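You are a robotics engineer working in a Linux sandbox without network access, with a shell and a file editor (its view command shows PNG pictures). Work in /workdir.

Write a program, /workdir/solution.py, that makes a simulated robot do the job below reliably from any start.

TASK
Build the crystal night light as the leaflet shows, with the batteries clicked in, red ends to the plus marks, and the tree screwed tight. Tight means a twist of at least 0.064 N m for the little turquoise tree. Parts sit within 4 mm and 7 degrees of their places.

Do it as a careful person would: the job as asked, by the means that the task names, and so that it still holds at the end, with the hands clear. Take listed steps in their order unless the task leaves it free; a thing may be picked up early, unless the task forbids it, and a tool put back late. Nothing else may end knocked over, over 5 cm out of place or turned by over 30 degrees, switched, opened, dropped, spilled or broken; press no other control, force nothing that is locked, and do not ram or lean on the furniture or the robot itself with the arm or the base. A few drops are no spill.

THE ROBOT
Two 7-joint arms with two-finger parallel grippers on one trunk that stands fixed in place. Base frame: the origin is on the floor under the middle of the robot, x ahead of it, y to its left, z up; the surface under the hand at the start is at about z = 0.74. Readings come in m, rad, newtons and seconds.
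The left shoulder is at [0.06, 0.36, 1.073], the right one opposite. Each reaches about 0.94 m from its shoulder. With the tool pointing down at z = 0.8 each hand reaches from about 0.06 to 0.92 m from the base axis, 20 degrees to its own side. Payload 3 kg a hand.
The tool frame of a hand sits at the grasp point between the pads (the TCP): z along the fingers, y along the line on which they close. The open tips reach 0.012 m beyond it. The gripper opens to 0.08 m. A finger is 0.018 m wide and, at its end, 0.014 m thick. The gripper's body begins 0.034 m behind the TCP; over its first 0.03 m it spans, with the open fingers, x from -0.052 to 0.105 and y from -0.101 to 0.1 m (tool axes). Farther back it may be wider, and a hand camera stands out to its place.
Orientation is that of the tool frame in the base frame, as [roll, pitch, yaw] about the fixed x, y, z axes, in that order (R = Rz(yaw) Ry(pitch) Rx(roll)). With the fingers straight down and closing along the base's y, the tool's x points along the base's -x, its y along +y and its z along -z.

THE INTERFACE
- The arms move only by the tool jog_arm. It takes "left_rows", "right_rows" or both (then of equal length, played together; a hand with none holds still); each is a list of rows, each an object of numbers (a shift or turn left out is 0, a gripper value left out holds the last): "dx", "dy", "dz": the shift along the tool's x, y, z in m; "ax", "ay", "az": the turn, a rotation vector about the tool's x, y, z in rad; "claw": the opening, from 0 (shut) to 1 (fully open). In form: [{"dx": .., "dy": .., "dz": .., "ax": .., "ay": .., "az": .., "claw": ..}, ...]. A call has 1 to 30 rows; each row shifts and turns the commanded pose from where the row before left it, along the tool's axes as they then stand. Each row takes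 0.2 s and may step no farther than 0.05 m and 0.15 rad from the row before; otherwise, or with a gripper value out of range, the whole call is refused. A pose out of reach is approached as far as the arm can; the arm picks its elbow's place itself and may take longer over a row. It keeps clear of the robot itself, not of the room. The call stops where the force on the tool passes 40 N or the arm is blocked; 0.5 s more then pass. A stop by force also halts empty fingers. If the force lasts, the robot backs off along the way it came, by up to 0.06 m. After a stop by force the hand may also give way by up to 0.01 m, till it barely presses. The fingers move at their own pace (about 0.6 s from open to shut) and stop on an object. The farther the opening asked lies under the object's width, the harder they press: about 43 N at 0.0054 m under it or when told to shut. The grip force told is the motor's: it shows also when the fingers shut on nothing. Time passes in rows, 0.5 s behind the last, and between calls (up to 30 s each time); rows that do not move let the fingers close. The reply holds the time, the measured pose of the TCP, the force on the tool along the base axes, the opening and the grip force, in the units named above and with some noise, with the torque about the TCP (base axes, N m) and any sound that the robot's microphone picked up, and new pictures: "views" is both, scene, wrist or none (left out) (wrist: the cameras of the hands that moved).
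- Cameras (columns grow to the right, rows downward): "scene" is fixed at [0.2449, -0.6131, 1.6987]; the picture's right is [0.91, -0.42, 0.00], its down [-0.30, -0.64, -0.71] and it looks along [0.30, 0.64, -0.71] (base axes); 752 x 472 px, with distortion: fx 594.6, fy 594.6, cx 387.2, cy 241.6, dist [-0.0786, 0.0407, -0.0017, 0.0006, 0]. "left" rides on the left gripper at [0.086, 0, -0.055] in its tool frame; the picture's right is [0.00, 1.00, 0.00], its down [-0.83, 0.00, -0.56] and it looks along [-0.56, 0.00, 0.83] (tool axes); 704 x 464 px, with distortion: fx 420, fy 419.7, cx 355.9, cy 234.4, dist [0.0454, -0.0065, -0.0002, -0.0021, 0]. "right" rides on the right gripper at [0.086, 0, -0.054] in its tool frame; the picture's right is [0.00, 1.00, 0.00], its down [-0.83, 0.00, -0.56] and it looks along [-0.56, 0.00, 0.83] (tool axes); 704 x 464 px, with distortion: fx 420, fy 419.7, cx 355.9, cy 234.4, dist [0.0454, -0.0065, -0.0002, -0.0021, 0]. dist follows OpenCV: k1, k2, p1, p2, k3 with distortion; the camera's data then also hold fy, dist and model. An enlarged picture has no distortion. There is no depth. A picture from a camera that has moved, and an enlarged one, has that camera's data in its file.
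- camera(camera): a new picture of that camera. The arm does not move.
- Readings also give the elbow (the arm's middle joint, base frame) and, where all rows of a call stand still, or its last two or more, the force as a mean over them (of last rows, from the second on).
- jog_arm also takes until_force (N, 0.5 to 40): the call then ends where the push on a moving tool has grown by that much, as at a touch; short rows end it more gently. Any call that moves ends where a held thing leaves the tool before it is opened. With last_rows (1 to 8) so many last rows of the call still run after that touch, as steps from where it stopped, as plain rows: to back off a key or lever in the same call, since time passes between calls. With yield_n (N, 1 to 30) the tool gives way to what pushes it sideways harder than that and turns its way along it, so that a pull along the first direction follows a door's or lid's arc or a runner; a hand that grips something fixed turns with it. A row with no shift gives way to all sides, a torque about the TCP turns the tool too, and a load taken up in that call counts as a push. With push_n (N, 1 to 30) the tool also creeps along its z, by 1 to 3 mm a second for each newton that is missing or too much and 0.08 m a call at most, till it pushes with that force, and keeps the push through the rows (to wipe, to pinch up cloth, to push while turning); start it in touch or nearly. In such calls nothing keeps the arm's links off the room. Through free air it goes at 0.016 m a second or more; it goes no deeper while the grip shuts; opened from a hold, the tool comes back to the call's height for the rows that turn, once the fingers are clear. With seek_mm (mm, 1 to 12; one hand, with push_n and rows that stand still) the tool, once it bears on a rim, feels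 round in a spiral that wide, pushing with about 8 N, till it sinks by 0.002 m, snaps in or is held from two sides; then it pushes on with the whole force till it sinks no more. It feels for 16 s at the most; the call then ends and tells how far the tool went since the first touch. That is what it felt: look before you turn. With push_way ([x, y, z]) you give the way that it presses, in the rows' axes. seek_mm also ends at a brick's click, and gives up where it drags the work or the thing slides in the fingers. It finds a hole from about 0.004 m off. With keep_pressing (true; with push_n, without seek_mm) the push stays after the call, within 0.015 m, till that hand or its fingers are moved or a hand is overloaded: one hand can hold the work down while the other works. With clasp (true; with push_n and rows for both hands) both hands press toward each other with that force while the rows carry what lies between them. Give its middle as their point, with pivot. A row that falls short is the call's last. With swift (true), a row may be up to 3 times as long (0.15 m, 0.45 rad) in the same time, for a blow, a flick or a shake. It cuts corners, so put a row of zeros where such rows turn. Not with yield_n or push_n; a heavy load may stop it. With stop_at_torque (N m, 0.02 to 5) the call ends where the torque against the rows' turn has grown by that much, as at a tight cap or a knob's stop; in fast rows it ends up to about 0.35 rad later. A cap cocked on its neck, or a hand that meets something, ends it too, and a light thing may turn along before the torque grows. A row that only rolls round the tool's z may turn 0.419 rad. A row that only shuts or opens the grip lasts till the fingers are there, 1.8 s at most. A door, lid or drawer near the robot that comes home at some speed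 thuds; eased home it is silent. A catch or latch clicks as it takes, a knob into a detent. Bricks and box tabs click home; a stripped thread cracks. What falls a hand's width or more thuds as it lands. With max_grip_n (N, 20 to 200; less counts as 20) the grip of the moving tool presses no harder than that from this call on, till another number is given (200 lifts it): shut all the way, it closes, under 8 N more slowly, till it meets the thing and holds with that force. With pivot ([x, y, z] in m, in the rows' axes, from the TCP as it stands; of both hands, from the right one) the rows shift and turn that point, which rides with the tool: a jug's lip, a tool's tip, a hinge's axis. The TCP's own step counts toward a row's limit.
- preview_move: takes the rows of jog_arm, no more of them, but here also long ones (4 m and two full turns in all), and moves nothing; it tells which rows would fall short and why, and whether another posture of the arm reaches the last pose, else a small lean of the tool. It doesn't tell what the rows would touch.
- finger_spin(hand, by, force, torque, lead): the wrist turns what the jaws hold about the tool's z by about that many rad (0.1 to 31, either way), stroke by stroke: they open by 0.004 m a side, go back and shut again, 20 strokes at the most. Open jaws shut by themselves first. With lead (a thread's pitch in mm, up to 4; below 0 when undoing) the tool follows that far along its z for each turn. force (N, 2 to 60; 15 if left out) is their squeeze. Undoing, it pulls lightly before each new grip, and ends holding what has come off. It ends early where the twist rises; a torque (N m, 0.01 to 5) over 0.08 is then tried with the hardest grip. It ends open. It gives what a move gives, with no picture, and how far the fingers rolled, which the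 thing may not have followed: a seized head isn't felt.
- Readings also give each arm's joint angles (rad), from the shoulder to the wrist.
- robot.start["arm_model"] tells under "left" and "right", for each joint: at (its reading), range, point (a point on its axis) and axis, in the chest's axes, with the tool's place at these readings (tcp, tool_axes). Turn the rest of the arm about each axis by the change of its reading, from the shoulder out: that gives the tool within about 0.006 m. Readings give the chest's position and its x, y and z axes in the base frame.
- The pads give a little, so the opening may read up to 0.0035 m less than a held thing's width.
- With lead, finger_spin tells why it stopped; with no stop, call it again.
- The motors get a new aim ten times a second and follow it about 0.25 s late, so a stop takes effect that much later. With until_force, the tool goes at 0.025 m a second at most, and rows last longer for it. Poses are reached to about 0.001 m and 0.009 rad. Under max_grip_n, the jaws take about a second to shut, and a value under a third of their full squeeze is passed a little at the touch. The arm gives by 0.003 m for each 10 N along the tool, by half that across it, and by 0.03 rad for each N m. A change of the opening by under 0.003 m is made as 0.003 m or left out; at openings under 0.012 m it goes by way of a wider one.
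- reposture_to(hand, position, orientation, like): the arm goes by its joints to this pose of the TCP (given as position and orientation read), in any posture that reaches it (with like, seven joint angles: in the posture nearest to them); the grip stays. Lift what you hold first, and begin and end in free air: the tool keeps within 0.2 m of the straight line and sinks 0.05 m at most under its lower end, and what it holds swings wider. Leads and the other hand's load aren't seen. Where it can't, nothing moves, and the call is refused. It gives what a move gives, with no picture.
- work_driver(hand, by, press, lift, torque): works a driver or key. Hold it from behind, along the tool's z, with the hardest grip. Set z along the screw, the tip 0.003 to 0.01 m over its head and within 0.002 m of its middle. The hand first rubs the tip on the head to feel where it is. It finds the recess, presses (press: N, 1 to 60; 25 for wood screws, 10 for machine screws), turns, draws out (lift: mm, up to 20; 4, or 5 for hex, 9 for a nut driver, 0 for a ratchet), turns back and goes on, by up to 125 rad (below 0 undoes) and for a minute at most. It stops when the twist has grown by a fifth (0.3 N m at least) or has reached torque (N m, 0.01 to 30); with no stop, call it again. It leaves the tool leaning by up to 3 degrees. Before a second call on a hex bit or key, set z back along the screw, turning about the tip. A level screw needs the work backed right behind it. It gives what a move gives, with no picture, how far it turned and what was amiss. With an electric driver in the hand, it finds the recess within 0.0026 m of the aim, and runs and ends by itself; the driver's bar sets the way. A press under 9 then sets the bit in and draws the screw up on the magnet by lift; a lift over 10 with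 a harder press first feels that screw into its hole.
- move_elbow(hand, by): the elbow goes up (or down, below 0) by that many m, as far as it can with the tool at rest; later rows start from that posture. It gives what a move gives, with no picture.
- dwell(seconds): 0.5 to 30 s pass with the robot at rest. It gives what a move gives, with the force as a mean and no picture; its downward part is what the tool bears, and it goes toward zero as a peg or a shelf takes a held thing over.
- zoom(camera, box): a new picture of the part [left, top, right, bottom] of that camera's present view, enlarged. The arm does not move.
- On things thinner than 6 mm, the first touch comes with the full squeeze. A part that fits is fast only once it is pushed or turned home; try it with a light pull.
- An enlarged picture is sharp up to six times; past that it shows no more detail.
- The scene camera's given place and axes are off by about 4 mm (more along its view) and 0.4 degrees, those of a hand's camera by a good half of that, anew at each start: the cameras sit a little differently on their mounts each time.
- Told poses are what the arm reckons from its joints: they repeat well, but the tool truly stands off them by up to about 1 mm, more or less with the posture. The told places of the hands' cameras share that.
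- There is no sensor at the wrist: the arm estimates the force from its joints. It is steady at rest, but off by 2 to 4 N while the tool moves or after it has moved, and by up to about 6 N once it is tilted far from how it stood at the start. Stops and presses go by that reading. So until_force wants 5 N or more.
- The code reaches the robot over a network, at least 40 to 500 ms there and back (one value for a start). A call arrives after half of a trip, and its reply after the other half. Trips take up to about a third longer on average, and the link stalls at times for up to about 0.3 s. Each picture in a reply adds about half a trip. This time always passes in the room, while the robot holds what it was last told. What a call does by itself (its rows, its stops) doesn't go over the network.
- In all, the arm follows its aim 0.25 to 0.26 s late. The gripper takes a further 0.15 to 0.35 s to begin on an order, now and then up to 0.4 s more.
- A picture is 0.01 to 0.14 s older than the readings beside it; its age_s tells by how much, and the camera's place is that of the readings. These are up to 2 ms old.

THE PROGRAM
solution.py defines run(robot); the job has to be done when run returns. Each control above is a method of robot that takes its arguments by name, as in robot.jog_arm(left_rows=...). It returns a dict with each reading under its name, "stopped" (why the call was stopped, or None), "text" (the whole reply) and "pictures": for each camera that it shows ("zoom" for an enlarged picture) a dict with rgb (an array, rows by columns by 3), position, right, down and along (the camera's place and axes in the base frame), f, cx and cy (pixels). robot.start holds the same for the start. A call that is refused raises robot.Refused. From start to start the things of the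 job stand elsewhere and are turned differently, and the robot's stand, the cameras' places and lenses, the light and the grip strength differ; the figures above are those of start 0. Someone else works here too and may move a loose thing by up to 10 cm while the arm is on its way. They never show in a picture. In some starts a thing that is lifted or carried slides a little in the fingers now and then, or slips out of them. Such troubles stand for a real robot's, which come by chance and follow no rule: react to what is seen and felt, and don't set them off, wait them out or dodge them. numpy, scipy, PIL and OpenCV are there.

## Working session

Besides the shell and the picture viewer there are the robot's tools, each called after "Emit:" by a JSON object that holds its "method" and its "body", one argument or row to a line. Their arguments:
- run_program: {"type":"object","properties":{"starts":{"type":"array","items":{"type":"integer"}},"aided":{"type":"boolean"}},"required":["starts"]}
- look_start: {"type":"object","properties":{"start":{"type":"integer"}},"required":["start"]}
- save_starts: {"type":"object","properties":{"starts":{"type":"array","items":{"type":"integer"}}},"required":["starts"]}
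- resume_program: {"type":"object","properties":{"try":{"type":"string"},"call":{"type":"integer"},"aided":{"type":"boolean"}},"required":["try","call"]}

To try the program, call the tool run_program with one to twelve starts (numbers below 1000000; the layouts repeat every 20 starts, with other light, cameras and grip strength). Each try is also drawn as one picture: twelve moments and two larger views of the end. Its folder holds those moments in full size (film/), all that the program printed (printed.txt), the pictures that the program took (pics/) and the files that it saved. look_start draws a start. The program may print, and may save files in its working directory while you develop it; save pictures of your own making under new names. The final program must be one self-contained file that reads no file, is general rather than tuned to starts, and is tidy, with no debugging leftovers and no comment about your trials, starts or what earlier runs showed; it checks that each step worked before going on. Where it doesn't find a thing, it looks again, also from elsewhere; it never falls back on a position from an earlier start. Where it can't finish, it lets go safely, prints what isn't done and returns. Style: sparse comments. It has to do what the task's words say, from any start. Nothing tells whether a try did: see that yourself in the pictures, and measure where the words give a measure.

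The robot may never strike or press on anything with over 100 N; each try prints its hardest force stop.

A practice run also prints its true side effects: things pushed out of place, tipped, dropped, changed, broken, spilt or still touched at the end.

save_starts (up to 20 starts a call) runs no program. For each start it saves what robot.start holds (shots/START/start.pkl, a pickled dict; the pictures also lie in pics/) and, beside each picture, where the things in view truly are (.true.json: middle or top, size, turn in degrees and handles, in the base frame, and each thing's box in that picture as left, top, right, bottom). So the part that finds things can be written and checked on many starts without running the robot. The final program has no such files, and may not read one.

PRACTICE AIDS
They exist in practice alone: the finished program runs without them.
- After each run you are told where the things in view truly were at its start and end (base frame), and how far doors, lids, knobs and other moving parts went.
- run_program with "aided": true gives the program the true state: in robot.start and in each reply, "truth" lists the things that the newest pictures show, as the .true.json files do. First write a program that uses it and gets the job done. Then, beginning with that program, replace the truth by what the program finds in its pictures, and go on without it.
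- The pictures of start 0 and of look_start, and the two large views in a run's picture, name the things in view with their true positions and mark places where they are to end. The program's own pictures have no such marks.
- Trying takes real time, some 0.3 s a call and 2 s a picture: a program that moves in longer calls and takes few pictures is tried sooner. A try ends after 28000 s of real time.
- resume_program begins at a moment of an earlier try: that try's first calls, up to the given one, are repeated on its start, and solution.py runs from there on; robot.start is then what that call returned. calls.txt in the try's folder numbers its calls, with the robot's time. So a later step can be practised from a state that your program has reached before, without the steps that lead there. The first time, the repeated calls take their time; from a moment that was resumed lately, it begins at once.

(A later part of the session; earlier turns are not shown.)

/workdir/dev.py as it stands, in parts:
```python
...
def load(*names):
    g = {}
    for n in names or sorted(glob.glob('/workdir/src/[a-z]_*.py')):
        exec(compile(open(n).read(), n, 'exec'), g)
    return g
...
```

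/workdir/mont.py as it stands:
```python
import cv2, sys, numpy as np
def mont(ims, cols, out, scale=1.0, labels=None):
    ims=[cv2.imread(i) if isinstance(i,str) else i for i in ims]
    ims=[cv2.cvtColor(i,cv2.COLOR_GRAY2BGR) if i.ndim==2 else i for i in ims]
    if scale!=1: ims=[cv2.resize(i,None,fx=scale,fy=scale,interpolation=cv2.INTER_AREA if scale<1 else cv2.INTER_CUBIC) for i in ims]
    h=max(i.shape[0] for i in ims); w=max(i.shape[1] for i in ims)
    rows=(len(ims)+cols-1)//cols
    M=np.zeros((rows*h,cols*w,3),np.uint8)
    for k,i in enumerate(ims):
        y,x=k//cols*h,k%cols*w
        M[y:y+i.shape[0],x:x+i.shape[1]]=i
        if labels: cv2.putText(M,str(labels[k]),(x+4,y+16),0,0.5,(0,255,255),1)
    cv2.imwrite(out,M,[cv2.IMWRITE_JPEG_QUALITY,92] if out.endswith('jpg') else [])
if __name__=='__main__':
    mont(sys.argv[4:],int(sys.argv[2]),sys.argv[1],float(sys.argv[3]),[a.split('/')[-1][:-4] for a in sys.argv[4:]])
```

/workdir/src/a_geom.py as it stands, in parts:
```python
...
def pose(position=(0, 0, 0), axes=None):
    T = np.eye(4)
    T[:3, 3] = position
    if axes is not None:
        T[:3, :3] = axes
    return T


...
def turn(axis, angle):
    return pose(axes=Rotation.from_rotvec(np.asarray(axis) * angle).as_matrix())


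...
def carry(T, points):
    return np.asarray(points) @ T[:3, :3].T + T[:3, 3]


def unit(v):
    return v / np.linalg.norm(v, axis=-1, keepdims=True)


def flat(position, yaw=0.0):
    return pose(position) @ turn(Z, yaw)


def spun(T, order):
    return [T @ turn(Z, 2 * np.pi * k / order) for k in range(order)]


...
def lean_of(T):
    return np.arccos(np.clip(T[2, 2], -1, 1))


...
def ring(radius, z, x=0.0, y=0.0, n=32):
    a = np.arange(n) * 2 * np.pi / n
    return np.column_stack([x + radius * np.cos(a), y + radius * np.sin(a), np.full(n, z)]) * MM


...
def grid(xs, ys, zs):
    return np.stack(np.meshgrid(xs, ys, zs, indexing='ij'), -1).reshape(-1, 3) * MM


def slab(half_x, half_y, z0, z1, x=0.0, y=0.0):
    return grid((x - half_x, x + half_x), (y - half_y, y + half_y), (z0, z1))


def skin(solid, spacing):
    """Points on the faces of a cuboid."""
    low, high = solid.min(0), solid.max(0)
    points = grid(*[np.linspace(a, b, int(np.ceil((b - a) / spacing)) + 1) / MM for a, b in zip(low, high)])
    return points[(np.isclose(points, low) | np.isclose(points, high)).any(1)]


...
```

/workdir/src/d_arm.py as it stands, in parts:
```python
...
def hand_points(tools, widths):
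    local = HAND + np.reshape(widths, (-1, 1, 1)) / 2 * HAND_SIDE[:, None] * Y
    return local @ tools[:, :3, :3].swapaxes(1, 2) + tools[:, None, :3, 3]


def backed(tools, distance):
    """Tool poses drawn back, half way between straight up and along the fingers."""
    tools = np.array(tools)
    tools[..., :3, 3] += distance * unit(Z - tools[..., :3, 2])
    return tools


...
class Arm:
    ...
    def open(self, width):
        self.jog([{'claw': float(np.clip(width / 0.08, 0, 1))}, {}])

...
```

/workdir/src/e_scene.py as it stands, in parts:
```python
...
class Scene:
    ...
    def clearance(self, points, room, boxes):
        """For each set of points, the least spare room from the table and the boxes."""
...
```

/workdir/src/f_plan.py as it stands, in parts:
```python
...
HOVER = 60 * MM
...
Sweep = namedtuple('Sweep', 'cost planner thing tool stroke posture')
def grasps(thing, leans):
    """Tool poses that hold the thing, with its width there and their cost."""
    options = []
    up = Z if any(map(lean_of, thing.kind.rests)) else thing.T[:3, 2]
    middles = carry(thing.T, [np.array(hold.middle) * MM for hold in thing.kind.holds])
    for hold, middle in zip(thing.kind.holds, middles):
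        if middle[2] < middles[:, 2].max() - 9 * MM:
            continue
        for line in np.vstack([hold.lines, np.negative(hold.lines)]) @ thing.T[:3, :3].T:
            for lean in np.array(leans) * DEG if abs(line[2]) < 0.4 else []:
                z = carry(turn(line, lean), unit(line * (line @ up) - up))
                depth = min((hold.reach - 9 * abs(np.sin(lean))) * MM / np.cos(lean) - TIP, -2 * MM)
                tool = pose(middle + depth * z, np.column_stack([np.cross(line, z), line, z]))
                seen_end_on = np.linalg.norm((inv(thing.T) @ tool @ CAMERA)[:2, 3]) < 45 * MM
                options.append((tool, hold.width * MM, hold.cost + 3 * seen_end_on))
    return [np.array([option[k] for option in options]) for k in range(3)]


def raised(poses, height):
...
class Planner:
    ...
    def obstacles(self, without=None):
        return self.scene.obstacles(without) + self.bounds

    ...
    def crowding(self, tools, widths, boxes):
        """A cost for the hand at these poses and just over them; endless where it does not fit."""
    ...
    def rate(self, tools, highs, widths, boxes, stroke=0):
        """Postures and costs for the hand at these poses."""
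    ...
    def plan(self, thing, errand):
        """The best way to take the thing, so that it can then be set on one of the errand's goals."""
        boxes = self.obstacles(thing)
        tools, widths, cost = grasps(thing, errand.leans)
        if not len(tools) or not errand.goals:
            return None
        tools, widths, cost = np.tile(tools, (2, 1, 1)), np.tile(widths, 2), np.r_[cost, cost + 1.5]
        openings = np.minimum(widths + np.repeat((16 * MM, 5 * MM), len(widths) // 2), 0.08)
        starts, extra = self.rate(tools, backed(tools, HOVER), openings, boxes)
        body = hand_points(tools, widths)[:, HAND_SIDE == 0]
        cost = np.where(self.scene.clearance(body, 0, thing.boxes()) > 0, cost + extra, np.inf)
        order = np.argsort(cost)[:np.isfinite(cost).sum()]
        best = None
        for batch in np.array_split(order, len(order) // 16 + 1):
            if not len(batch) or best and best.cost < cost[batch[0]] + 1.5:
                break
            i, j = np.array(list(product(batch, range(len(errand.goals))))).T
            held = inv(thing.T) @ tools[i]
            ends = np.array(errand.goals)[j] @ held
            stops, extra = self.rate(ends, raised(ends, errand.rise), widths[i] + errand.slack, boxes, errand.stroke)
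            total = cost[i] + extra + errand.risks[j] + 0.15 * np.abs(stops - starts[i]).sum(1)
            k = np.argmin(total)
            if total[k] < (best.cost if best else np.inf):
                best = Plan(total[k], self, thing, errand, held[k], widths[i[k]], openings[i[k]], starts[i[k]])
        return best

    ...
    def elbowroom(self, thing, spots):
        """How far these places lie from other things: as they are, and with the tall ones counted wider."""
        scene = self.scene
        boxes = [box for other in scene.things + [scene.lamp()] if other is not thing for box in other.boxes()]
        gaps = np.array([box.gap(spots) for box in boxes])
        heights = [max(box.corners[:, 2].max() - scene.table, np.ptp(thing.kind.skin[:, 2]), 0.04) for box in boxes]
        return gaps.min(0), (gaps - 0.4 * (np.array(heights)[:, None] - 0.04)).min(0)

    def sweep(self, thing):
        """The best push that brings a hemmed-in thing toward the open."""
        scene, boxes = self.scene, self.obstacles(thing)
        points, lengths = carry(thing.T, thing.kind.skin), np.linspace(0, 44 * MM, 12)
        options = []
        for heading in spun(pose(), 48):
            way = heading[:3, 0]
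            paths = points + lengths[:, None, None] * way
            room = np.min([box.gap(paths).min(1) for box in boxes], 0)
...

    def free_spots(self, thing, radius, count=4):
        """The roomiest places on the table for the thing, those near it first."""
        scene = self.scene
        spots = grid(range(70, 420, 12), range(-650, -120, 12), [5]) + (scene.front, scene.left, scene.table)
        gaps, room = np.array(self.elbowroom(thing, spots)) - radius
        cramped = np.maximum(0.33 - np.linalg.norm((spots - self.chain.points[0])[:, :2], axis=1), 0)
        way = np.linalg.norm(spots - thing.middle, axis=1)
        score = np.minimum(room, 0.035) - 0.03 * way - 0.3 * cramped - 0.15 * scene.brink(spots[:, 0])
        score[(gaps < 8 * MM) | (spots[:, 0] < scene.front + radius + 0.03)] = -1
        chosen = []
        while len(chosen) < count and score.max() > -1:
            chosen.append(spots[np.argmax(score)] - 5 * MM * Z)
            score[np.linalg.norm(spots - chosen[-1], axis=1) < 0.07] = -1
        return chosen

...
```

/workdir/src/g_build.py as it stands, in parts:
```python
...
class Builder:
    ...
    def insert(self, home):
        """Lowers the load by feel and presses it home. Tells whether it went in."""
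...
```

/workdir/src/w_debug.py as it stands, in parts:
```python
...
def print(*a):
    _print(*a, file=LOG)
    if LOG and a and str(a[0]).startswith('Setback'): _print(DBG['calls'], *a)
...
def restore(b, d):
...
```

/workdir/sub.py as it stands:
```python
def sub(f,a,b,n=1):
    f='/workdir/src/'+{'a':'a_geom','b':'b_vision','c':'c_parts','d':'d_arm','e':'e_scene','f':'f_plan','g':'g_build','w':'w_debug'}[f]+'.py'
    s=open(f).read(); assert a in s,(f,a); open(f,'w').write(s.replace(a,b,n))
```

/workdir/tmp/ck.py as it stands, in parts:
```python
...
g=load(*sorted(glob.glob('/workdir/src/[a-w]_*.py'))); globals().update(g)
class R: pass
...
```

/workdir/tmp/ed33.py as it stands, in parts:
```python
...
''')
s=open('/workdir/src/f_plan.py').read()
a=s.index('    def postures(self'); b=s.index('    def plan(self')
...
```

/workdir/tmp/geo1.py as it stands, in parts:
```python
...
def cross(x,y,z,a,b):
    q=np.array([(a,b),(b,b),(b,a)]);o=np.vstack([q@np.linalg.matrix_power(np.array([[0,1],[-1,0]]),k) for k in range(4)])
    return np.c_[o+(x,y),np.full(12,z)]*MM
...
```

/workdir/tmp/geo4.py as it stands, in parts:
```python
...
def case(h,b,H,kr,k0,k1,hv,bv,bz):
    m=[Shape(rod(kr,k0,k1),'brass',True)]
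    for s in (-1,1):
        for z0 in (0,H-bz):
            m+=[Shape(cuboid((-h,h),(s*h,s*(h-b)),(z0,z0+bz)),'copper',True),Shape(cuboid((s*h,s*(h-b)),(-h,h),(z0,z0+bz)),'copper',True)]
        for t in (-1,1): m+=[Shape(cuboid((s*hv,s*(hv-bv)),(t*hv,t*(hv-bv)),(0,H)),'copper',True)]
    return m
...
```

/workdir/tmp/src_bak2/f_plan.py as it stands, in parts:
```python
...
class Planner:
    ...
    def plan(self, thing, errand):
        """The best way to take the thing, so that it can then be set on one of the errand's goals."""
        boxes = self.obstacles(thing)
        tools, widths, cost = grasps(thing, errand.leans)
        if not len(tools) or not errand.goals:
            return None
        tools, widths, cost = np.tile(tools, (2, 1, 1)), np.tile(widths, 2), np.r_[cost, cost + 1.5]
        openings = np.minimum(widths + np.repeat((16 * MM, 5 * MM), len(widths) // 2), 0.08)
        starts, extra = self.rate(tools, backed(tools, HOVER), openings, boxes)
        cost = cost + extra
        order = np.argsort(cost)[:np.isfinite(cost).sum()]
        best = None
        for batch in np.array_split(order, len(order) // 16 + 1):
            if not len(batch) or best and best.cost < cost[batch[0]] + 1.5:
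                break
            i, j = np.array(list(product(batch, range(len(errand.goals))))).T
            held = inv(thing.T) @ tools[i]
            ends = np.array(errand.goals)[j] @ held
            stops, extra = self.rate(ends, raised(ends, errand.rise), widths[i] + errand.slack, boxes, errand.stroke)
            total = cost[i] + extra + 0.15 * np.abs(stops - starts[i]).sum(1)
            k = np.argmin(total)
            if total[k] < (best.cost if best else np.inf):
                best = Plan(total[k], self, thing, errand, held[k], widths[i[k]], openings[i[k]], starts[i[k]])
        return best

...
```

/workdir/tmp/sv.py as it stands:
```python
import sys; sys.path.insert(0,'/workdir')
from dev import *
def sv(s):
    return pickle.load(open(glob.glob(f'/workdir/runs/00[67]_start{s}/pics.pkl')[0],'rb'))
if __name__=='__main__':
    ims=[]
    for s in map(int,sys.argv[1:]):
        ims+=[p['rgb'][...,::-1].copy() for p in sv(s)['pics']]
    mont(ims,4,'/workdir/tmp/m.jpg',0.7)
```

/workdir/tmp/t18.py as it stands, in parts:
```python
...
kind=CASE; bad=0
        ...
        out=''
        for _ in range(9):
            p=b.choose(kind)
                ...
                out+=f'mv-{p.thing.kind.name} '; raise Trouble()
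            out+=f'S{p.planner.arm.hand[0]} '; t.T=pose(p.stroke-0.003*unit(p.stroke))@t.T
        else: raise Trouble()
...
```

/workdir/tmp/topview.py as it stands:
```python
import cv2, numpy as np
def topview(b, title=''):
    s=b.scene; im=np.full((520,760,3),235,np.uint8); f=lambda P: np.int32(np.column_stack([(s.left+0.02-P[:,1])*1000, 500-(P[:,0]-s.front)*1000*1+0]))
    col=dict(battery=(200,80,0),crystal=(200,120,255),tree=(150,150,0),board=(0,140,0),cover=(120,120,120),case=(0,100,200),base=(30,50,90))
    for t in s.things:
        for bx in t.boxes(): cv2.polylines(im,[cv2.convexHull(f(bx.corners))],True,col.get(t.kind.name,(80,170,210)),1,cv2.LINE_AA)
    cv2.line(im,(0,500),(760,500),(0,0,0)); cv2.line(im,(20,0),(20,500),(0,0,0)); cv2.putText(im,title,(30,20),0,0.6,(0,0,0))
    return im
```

View /workdir/tmp/m.png

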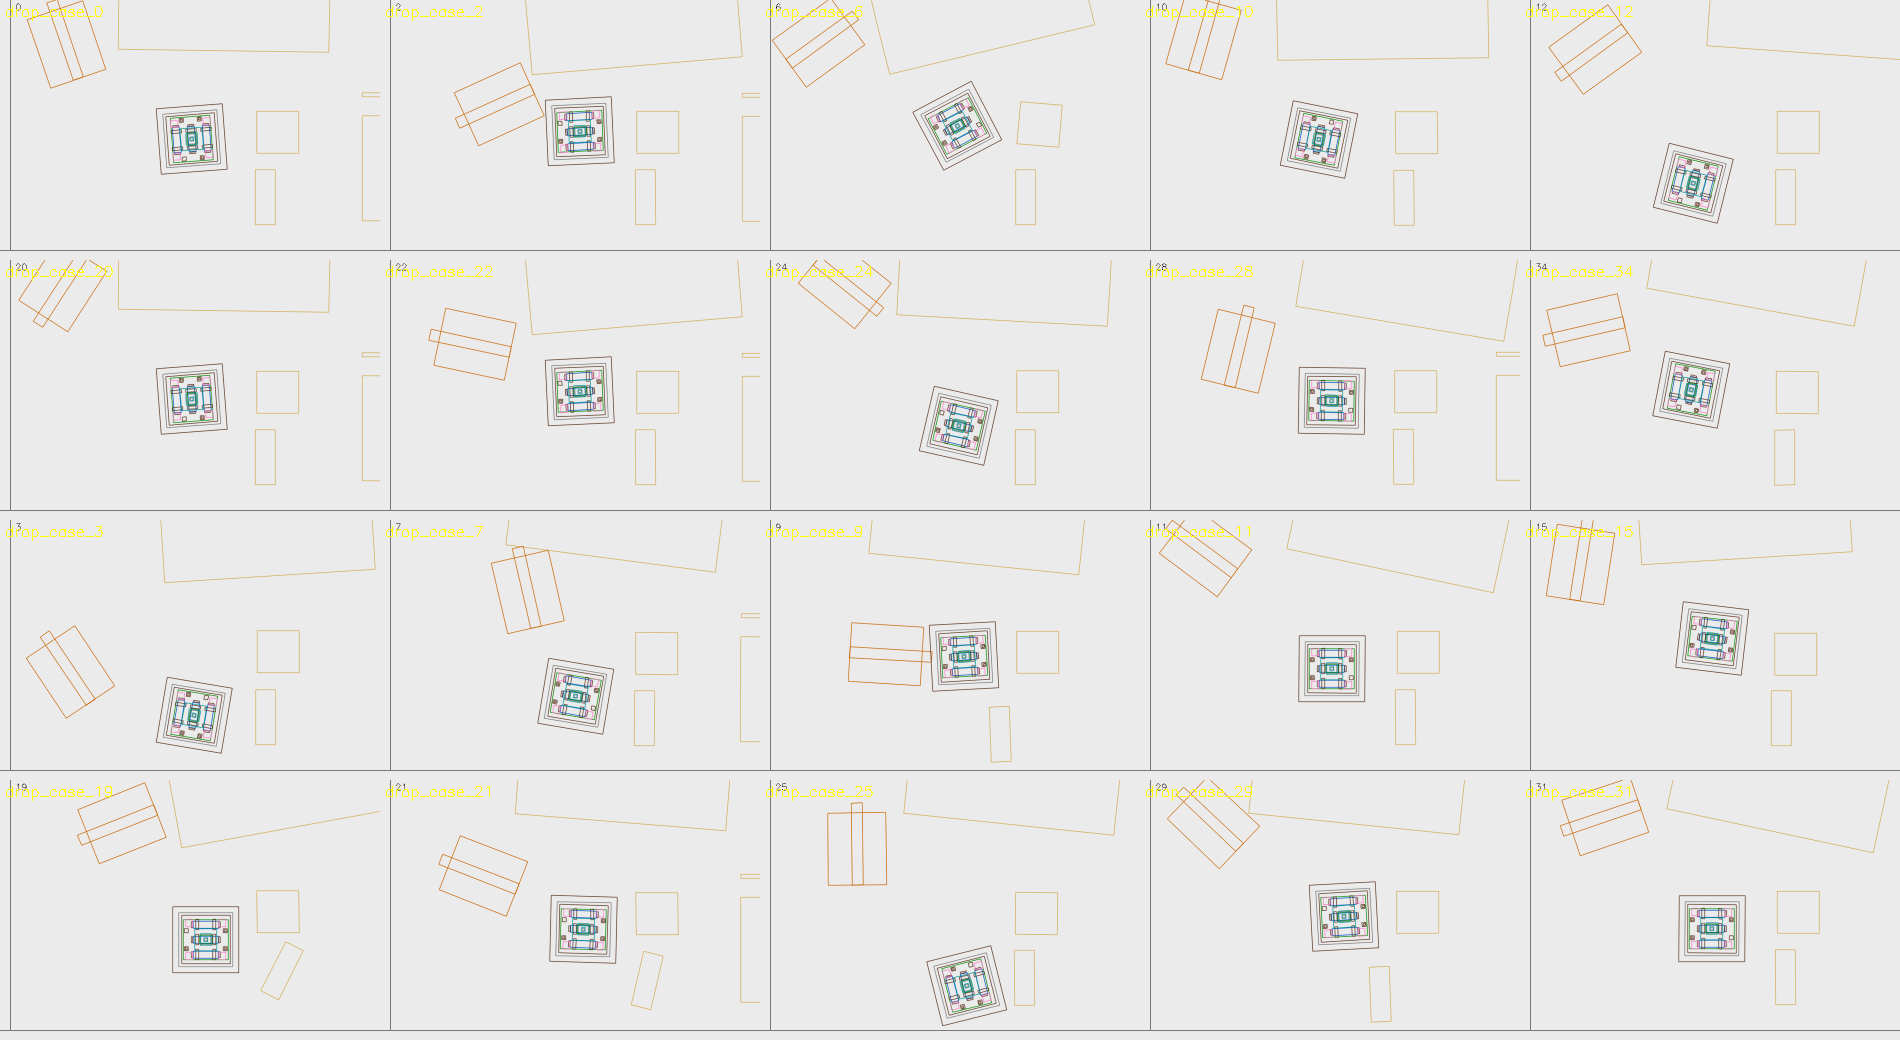

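```bash
cd /workdir && cat src/a_geom.py | sed -n 1,147p; sed -n 1,60p src/c_parts.py
```

```text
"""Builds the crystal night light. The left arm does the work; the right one steps in where the left is cramped."""
from collections import namedtuple
from dataclasses import dataclass, replace
from itertools import product

import cv2
import numpy as np
from scipy.ndimage import gaussian_filter1d
from scipy.optimize import least_squares
from scipy.spatial.transform import Rotation

MM = 0.001
DEG = np.pi / 180
X, Y, Z = np.eye(3)


class Trouble(Exception):
    """A step did not work."""


class Misfit(Trouble):
    """The part in the fingers has to be set down and taken anew."""


class Stuck(Trouble):
    """The arm did not get where it was sent; another posture may do better."""


# ---------------------------------------------------------------- geometry

def pose(position=(0, 0, 0), axes=None):
    T = np.eye(4)
    T[:3, 3] = position
    if axes is not None:
        T[:3, :3] = axes
    return T


def pinned(point, places, axes):
    """Poses with these axes that put the point on each of the places."""
    poses = np.tile(np.eye(4), (len(places), 1, 1))
    poses[:, :3, :3], poses[:, :3, 3] = axes, places - axes @ point
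    return poses


def shift(x=0.0, y=0.0, z=0.0):
    return pose((x, y, z))


def turn(axis, angle):
    return pose(axes=Rotation.from_rotvec(np.asarray(axis) * angle).as_matrix())


def nudge(step):
    return pose(step[:3], Rotation.from_rotvec(step[3:]).as_matrix())


def rigid(T):
    return nudge(step_of(T))


def step_of(T):
    return np.r_[T[:3, 3], Rotation.from_matrix(T[:3, :3]).as_rotvec()]


def inv(T):
    return pose(-T[:3, :3].T @ T[:3, 3], T[:3, :3].T)


def carry(T, points):
    return np.asarray(points) @ T[:3, :3].T + T[:3, 3]


def unit(v):
    return v / np.linalg.norm(v, axis=-1, keepdims=True)


def flat(position, yaw=0.0):
    return pose(position) @ turn(Z, yaw)


def spun(T, order):
    return [T @ turn(Z, 2 * np.pi * k / order) for k in range(order)]


def yaw_of(T):
    return np.arctan2(T[1, 0] - T[0, 1], T[0, 0] + T[1, 1])


def lean_of(T):
    return np.arccos(np.clip(T[2, 2], -1, 1))


def along(position, axis):
    """A pose whose z is the axis and whose y is level."""
    z = unit(np.asarray(axis, float))
    y = unit(np.cross(Z, z)) if abs(z[2]) < 0.9999 else Y
    return pose(position, np.column_stack([np.cross(y, z), y, z]))


def apart(A, B):
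    return np.linalg.norm(A[:3, 3] - B[:3, 3])


def angle_between(A, B):
    return np.linalg.norm(step_of(inv(A) @ B)[3:])


def ring(radius, z, x=0.0, y=0.0, n=32):
    a = np.arange(n) * 2 * np.pi / n
    return np.column_stack([x + radius * np.cos(a), y + radius * np.sin(a), np.full(n, z)]) * MM


def rod(radius, z0, z1, x=0.0, y=0.0, n=32):
    return np.vstack([ring(radius, z0, x, y, n), ring(radius, z1, x, y, n)])


def grid(xs, ys, zs):
    return np.stack(np.meshgrid(xs, ys, zs, indexing='ij'), -1).reshape(-1, 3) * MM


def slab(half_x, half_y, z0, z1, x=0.0, y=0.0):
    return grid((x - half_x, x + half_x), (y - half_y, y + half_y), (z0, z1))


def skin(solid, spacing):
    """Points on the faces of a cuboid."""
    low, high = solid.min(0), solid.max(0)
    points = grid(*[np.linspace(a, b, int(np.ceil((b - a) / spacing)) + 1) / MM for a, b in zip(low, high)])
    return points[(np.isclose(points, low) | np.isclose(points, high)).any(1)]


class Box:
    def __init__(self, solid, T, grow=0.0):
        self.corners = carry(T, solid)
        self.centre, self.axes = self.corners.mean(0), T[:3, :3]
        self.half = np.ptp(solid, axis=0) / 2 + grow

    def gap(self, points):
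        d = np.array([np.abs(points @ axis - self.centre @ axis) - half for axis, half in zip(self.axes.T, self.half)])
        return np.sqrt((np.maximum(d, 0) ** 2).sum(0)) + np.minimum(d.max(0), 0)

    def hides(self, points, eye):
        start, way = (eye - self.centre) @ self.axes, (points - eye) @ self.axes + 1e-12
        a, b = (-self.half - start) / way, (self.half - start) / way
        enter, leave = np.minimum(a, b).max(-1), np.maximum(a, b).min(-1)
        return (enter < leave) & (leave > 0) & (enter < 1)


# ---------------------------------------------------------------- the kit (sizes in mm)

# A place for the fingers: the middle, the lines they may close on, the width there, how far below
# the middle the tips reach, and the cost of choosing it.
Hold = namedtuple('Hold', 'middle lines width reach cost')


@dataclass(eq=False)
class Kind:
    name: str
    shapes: list                    # its outlines in pictures
    solids: list                    # cuboids to keep clear of
    spots: list                     # (colour, points) that tell it apart; the search starts from the first
    pitch: float                    # spacing of that search
    count: int = 1
    rests: tuple = (np.eye(4),)     # how it can lie on a level top
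    heights: tuple = (0,)           # how high over the table that top can be
    yaws: tuple = (0, 90)           # the turns that look different
    steepest: float = 50            # how far it may lean after a fall
    twins: tuple = (0,)             # turns about its own z that look nearly alike
    marks: tuple = ()               # spots that tell those turns apart
    flips: tuple = ()               # end-for-end turns that look nearly alike when it lies
    holds: tuple = ()
    squeeze: float = 40
    is_round: bool = False

    def __post_init__(self):
        corners = np.vstack(self.solids)
        self.middle = (corners.min(0) + corners.max(0)) / 2
        self.skin = np.vstack([skin(solid, 10 * MM) for solid in self.solids])

    def lookalikes(self, T):
        turns = [turn(Z, twin * DEG) for twin in self.twins] if lean_of(T) < 0.9 else [pose(), *self.flips]
        return [T @ turned for turned in turns]


BAYS = (0, -30, 30)
PINS = ((39, 18), (39, -18), (-39, -18))
SOCKETS = tuple(product((-33, 33), repeat=2))
PLINTH, BOARD_SEAT, BATTERY_SEAT, COVER_TOP, BOSS_TOP, SOCKET_DEPTH = 18, 41.6, 30.9, 49, 61.4, 8
ALL_ROUND = unit(ring(1, 0, n=24)[:12])


def rim(half_x, half_y, z, n=4):
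    """Points round a rectangle, beginning at a corner."""
    t = np.linspace(-1, 1, n + 1)
    points = grid(t * half_x, t * half_y, [z])
    return points[(np.abs(grid(t, t, [0])) > 0.99 * MM).any(1)]


def plus_mark(x, y, z):
    arm = np.array([(5.5, 1.25), (1.25, 1.25), (1.25, 5.5)])
    xy = np.vstack([arm @ np.linalg.matrix_power([[0, 1], [-1, 0]], k) for k in range(4)])
    return np.column_stack([xy + (x, y), np.full(12, z)]) * MM


def make_base():
    shapes = [Shape(slab(65.3, 65.3, 0.7, 16.7), 'wood'),
```

```bash
cd /workdir && cat > tmp/ed55.py <<'EOF'
import sys; sys.path.insert(0,'/workdir')
from sub import sub
s=open('/workdir/src/f_plan.py').read()
a=s.index("    def sweep(self, thing):"); b=s.index("    def free_spots(")
new='''    def free_run(self, thing, paths):
        """For how many of their steps these points of the thing can go on without meeting anything."""
        room = np.min([box.gap(paths).min(1) for box in self.obstacles(thing)], 0)
        return np.cumprod((room > min(room[0], 0) - 2.5 * MM) & (paths[..., 0].min(1) > self.scene.front + 0.02)).sum()

    def straight_pushes(self, thing):
        """Start, stroke and cost of pushes that bring a hemmed-in thing toward the open."""
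        points, lengths = carry(thing.T, thing.kind.skin), np.linspace(0, 44 * MM, 12)
        for way in unit(ring(1, 0, n=48)):
            n = self.free_run(thing, points + lengths[:, None, None] * way)
            if n < 5:
                continue
            gains = self.elbowroom(thing, thing.middle + np.outer((lengths[n - 1], 2 * lengths[n - 1]), way))[1]
            start = thing.middle + (((points - thing.middle) @ way).min() - 2 * MM) * way
            for side in (0, -5, 5):
                yield start + side * MM * np.cross(Z, way), (lengths[n - 1] + 2 * MM) * way, abs(side) / 5 - 100 * gains.mean()

    def open_poses(self, thing):
        """Poses round about in which the thing, lying as it does, could be taken."""
        scene, boxes = self.scene, self.obstacles(thing)
        spots = thing.middle + grid(range(-200, 201, 40), range(-200, 201, 40), [0])
        poses = np.array([T @ pose(-thing.middle) @ thing.T for spot in spots for T in spun(pose(spot), 18)])
        points = thing.kind.skin[::9] @ poses[:, :3, :3].swapaxes(1, 2) + poses[:, None, :3, 3] + 10 * MM * Z
        poses = poses[(scene.clearance(points, 0, boxes) > 4 * MM) & (points[..., 0].min(1) > scene.front + 0.02)]
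        held, widths, _ = self.grasps(thing, (-40, -24, 24, 40))
        tools = (poses[:, None] @ inv(thing.T) @ held).reshape(-1, 4, 4)
        cost = self.rate(tools, backed(tools, HOVER), np.tile(widths + 16 * MM, len(poses)), boxes)[1]
        return poses[(cost.reshape(len(poses), len(held)) < 4.5).any(1)]

    def turning_pushes(self, case):
        """Start, stroke and cost of pushes that slide and turn the lying case till its knob can be got at."""
        corners = case.kind.solids[0]
        goals = np.array([carry(T, corners) for T in self.open_poses(case)])
        if not len(goals):
            return
        frame = flat(case.middle, np.arctan2(case.T[1, 2], case.T[0, 2]))
        places = [((x, -58.3 * side, 0), side * Y) for x in (-68, -10, 48) for side in (-1, 1)]
        places += [((x, y, 0), -np.sign(x) * X) for x in (-82, 62.5) for y in (-50, 50)]
        for (place, normal), slant in product(places, (0, -20, 20)):
            point, way = carry(frame, np.array(place) * MM), carry(pose(axes=frame[:3, :3]) @ turn(Z, slant * DEG), normal)
            poses = pushed(case, point, 5 * MM * way, 12)
            n = self.free_run(case, np.array([carry(T, case.kind.skin) for T in poses]))
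            if n > 4:
                off = np.linalg.norm(goals - carry(poses[n - 1], corners), axis=2).mean(1).min()
                yield point - 9 * MM * way, (5 * n + 4) * MM * way, 300 * off + self.chance.random()

    def sweep(self, thing):
        """The best push for a thing that the fingers cannot get at."""
        options, big = [], thing.kind is CASE and lean_of(thing.T) > 1
        leans = np.array((-30, 30, -42, 42) if big else (0, -15, 15, -30, 30)) * DEG
        for start, stroke, cost in (self.turning_pushes if big else self.straight_pushes)(thing):
            way = unit(stroke)
            for turned, lean in product(spun(turn(Z, np.arctan2(way[1], way[0])), 4), leans):
                tool = turned @ turn(Y, lean) @ DOWN
                tip = carry(tool, slab(9, 14, TIP / MM, TIP / MM))
                tool[:3, 3] = start - (tip @ way).max() * way
                tool[2, 3] = self.scene.table + (25 if big else 3) * MM - tip[:, 2].min()
                options.append((tool, stroke, cost))
        if not options:
            return None
        tools, strokes, cost = map(np.array, zip(*options))
        for share in (0.5, 1):
            ahead = tools.copy()
            ahead[:, :3, 3] += share * strokes
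            cost = cost + 0.3 * self.crowding(ahead, np.zeros(len(tools)), self.obstacles(thing))
        starts, extra = self.rate(tools, backed(tools, HOVER), np.zeros(len(tools)), self.obstacles())
        k = np.argmin(cost + extra)
        return Sweep(cost[k] + extra[k], self, thing, tools[k], strokes[k], starts[k]) if cost[k] + extra[k] < np.inf else None

'''
open('/workdir/src/f_plan.py','w').write(s[:a]+new+s[b:])
sub('f','''    return [np.array([option[k] for option in options]) for k in range(3)]

''','''    tools, widths, cost = (np.array([option[k] for option in options]) for k in range(3))
    if options:
        body = hand_points(tools, widths)[:, HAND_SIDE == 0]
        free = np.min([box.gap(body).min(1) for box in thing.boxes()], 0) > 0
        return tools[free], widths[free], cost[free]
    return tools, widths, cost


def pushed(thing, point, step, count):
    """The poses that a push at this point takes a large thing through; off its middle, it turns."""
    poses = [thing.T]
    for place in point + np.outer(range(count), step):
        lever = (place - carry(poses[-1], thing.kind.middle)) * (1, 1, 0)
        angle = np.cross(lever, step)[2] / (0.08 ** 2 + lever @ lever)
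        poses.append(flat(place + step, angle) @ pose(-place) @ poses[-1])
    return poses

''')
sub('f','self.grasps(','grasps(')
sub('f','''        body = hand_points(tools, widths)[:, HAND_SIDE == 0]
        cost = np.where(self.scene.clearance(body, 0, thing.boxes()) > 0, cost + extra, np.inf)
''','''        cost = cost + extra
''')
EOF
python tmp/ed55.py && python - <<'EOF'
s=open('/workdir/tmp/t18.py').read()
s=s.replace("t.T=pose(p.stroke-0.003*unit(p.stroke))@t.T","w=unit(p.stroke); tip=carry(p.tool,slab(9,14,12.3,12.3)); pt=tip.mean(0)+(((tip-tip.mean(0))@w).max()+0.009)*w; t.T=pose(rng.normal(0,0.003,3)*(1,1,0))@pushed(t,pt,(p.stroke-0.009*w)/10,10)[-1]")
s=s.replace("range(9)","range(12)")
open('/workdir/tmp/t18.py','w').write(s)
EOF
cd tmp && (OMP_NUM_THREADS=1 timeout 570 python t18.py "[0,2,6,10,12,20,22,24,26,28,34]" > o0.txt 2>&1 & OMP_NUM_THREADS=1 timeout 570 python t18.py "[3,7,9,11,15,19,21,23,25,27,29,31,33,35,37]" > o1.txt 2>&1; wait); cat o0.txt o1.txt
```

```text
0 Sl FAIL 12s | 2 Sl Sl Sl FAIL 32s | 6 FAIL 7s | 10 Sl FAIL 12s | 12 Sl Sl FAIL 44s | 20 Sl FAIL 11s | 22 Sl Sl FAIL 24s | 24 Sl Sl FAIL 22s | 26 Sl 6l 6s | 28 FAIL 16s | 34 Sl Sl Sl FAIL 22s | 
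bad 10
3 Sl Sl Sl FAIL 37s | 7 Sl Sl Sl Sl Sl Sl FAIL 57s | 9 Sl FAIL 20s | 11 Sl FAIL 18s | 15 Sl FAIL 11s | 19 Sl Sl Sl Sl Sl Sl Sl FAIL 101s | 21 Sl Sl Sl Sl Sl Sl Sl Sl Sl FAIL 83s | 23 Sl 6l 10s | 25 Sl 5l 14s | 27 Sl 5l 11s | 29 Sl Sl FAIL 15s | 31 Sl Sl Sl Sl FAIL 36s | 33 Sl 5l 11s | 35 Sl Sl Sl Sl FAIL 25s | 37 Sl Sl FAIL 29s | 
bad 11
```

```bash
cd /workdir/tmp && cat > t19.py <<'EOF'
from ck import *
import builtins
from topview import topview
g['log']=lambda *a:None
ims=[]
for k in eval(sys.argv[1]):
    r=R(); r.start=sv(k%20)['start']; r.Refused=KeyError; b=Builder(r); restore(b,pickle.load(open(f'drop_case_{k}.pkl','rb'))); s=b.scene
    t=s.of(CASE)[0]; im=topview(b,str(k))
    f=lambda P: tuple(int(v) for v in ((s.left+0.02-P[1])*1000, 500-(P[0]-s.front)*1000))
    for pl,col in ((b.main,(0,160,0)),(b.helper,(255,0,0))):
        G=pl.open_poses(t)
        for T in G: cv2.line(im,f(carry(T,CASE.middle)),f(carry(T,CASE.middle+0.018*Z)),col,2 if pl is b.main else 1)
        P=list(pl.turning_pushes(t)); sw=pl.sweep(t)
        builtins.print(k,len(G),len(P),sw and round(sw.cost,1))
        if pl is b.main:
            for st,w,c in P: cv2.arrowedLine(im,f(st),f(st+w*0.5),(150,150,150),1)
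        if sw: cv2.arrowedLine(im,f(sw.tool[:3,3]),f(sw.tool[:3,3]+sw.stroke),(0,0,255),2)
    cv2.imwrite(f'g_{k}.png',im)
EOF
(OMP_NUM_THREADS=1 python t19.py "[2,6,28]" & OMP_NUM_THREADS=1 python t19.py "[3,9,22]"; wait); python ../mont.py m.png 3 0.8 g_2.png g_6.png g_28.png g_3.png g_9.png g_22.png
```

```text
2 144 20 24.7
2 35 20 54.5
6 39 28 None
6 31 28 None
28 184 30 None
28 32 30 None
3 185 30 14.4
3 83 30 35.2
9 189 24 26.7
9 56 24 28.5
22 130 30 28.8
22 19 30 None
```

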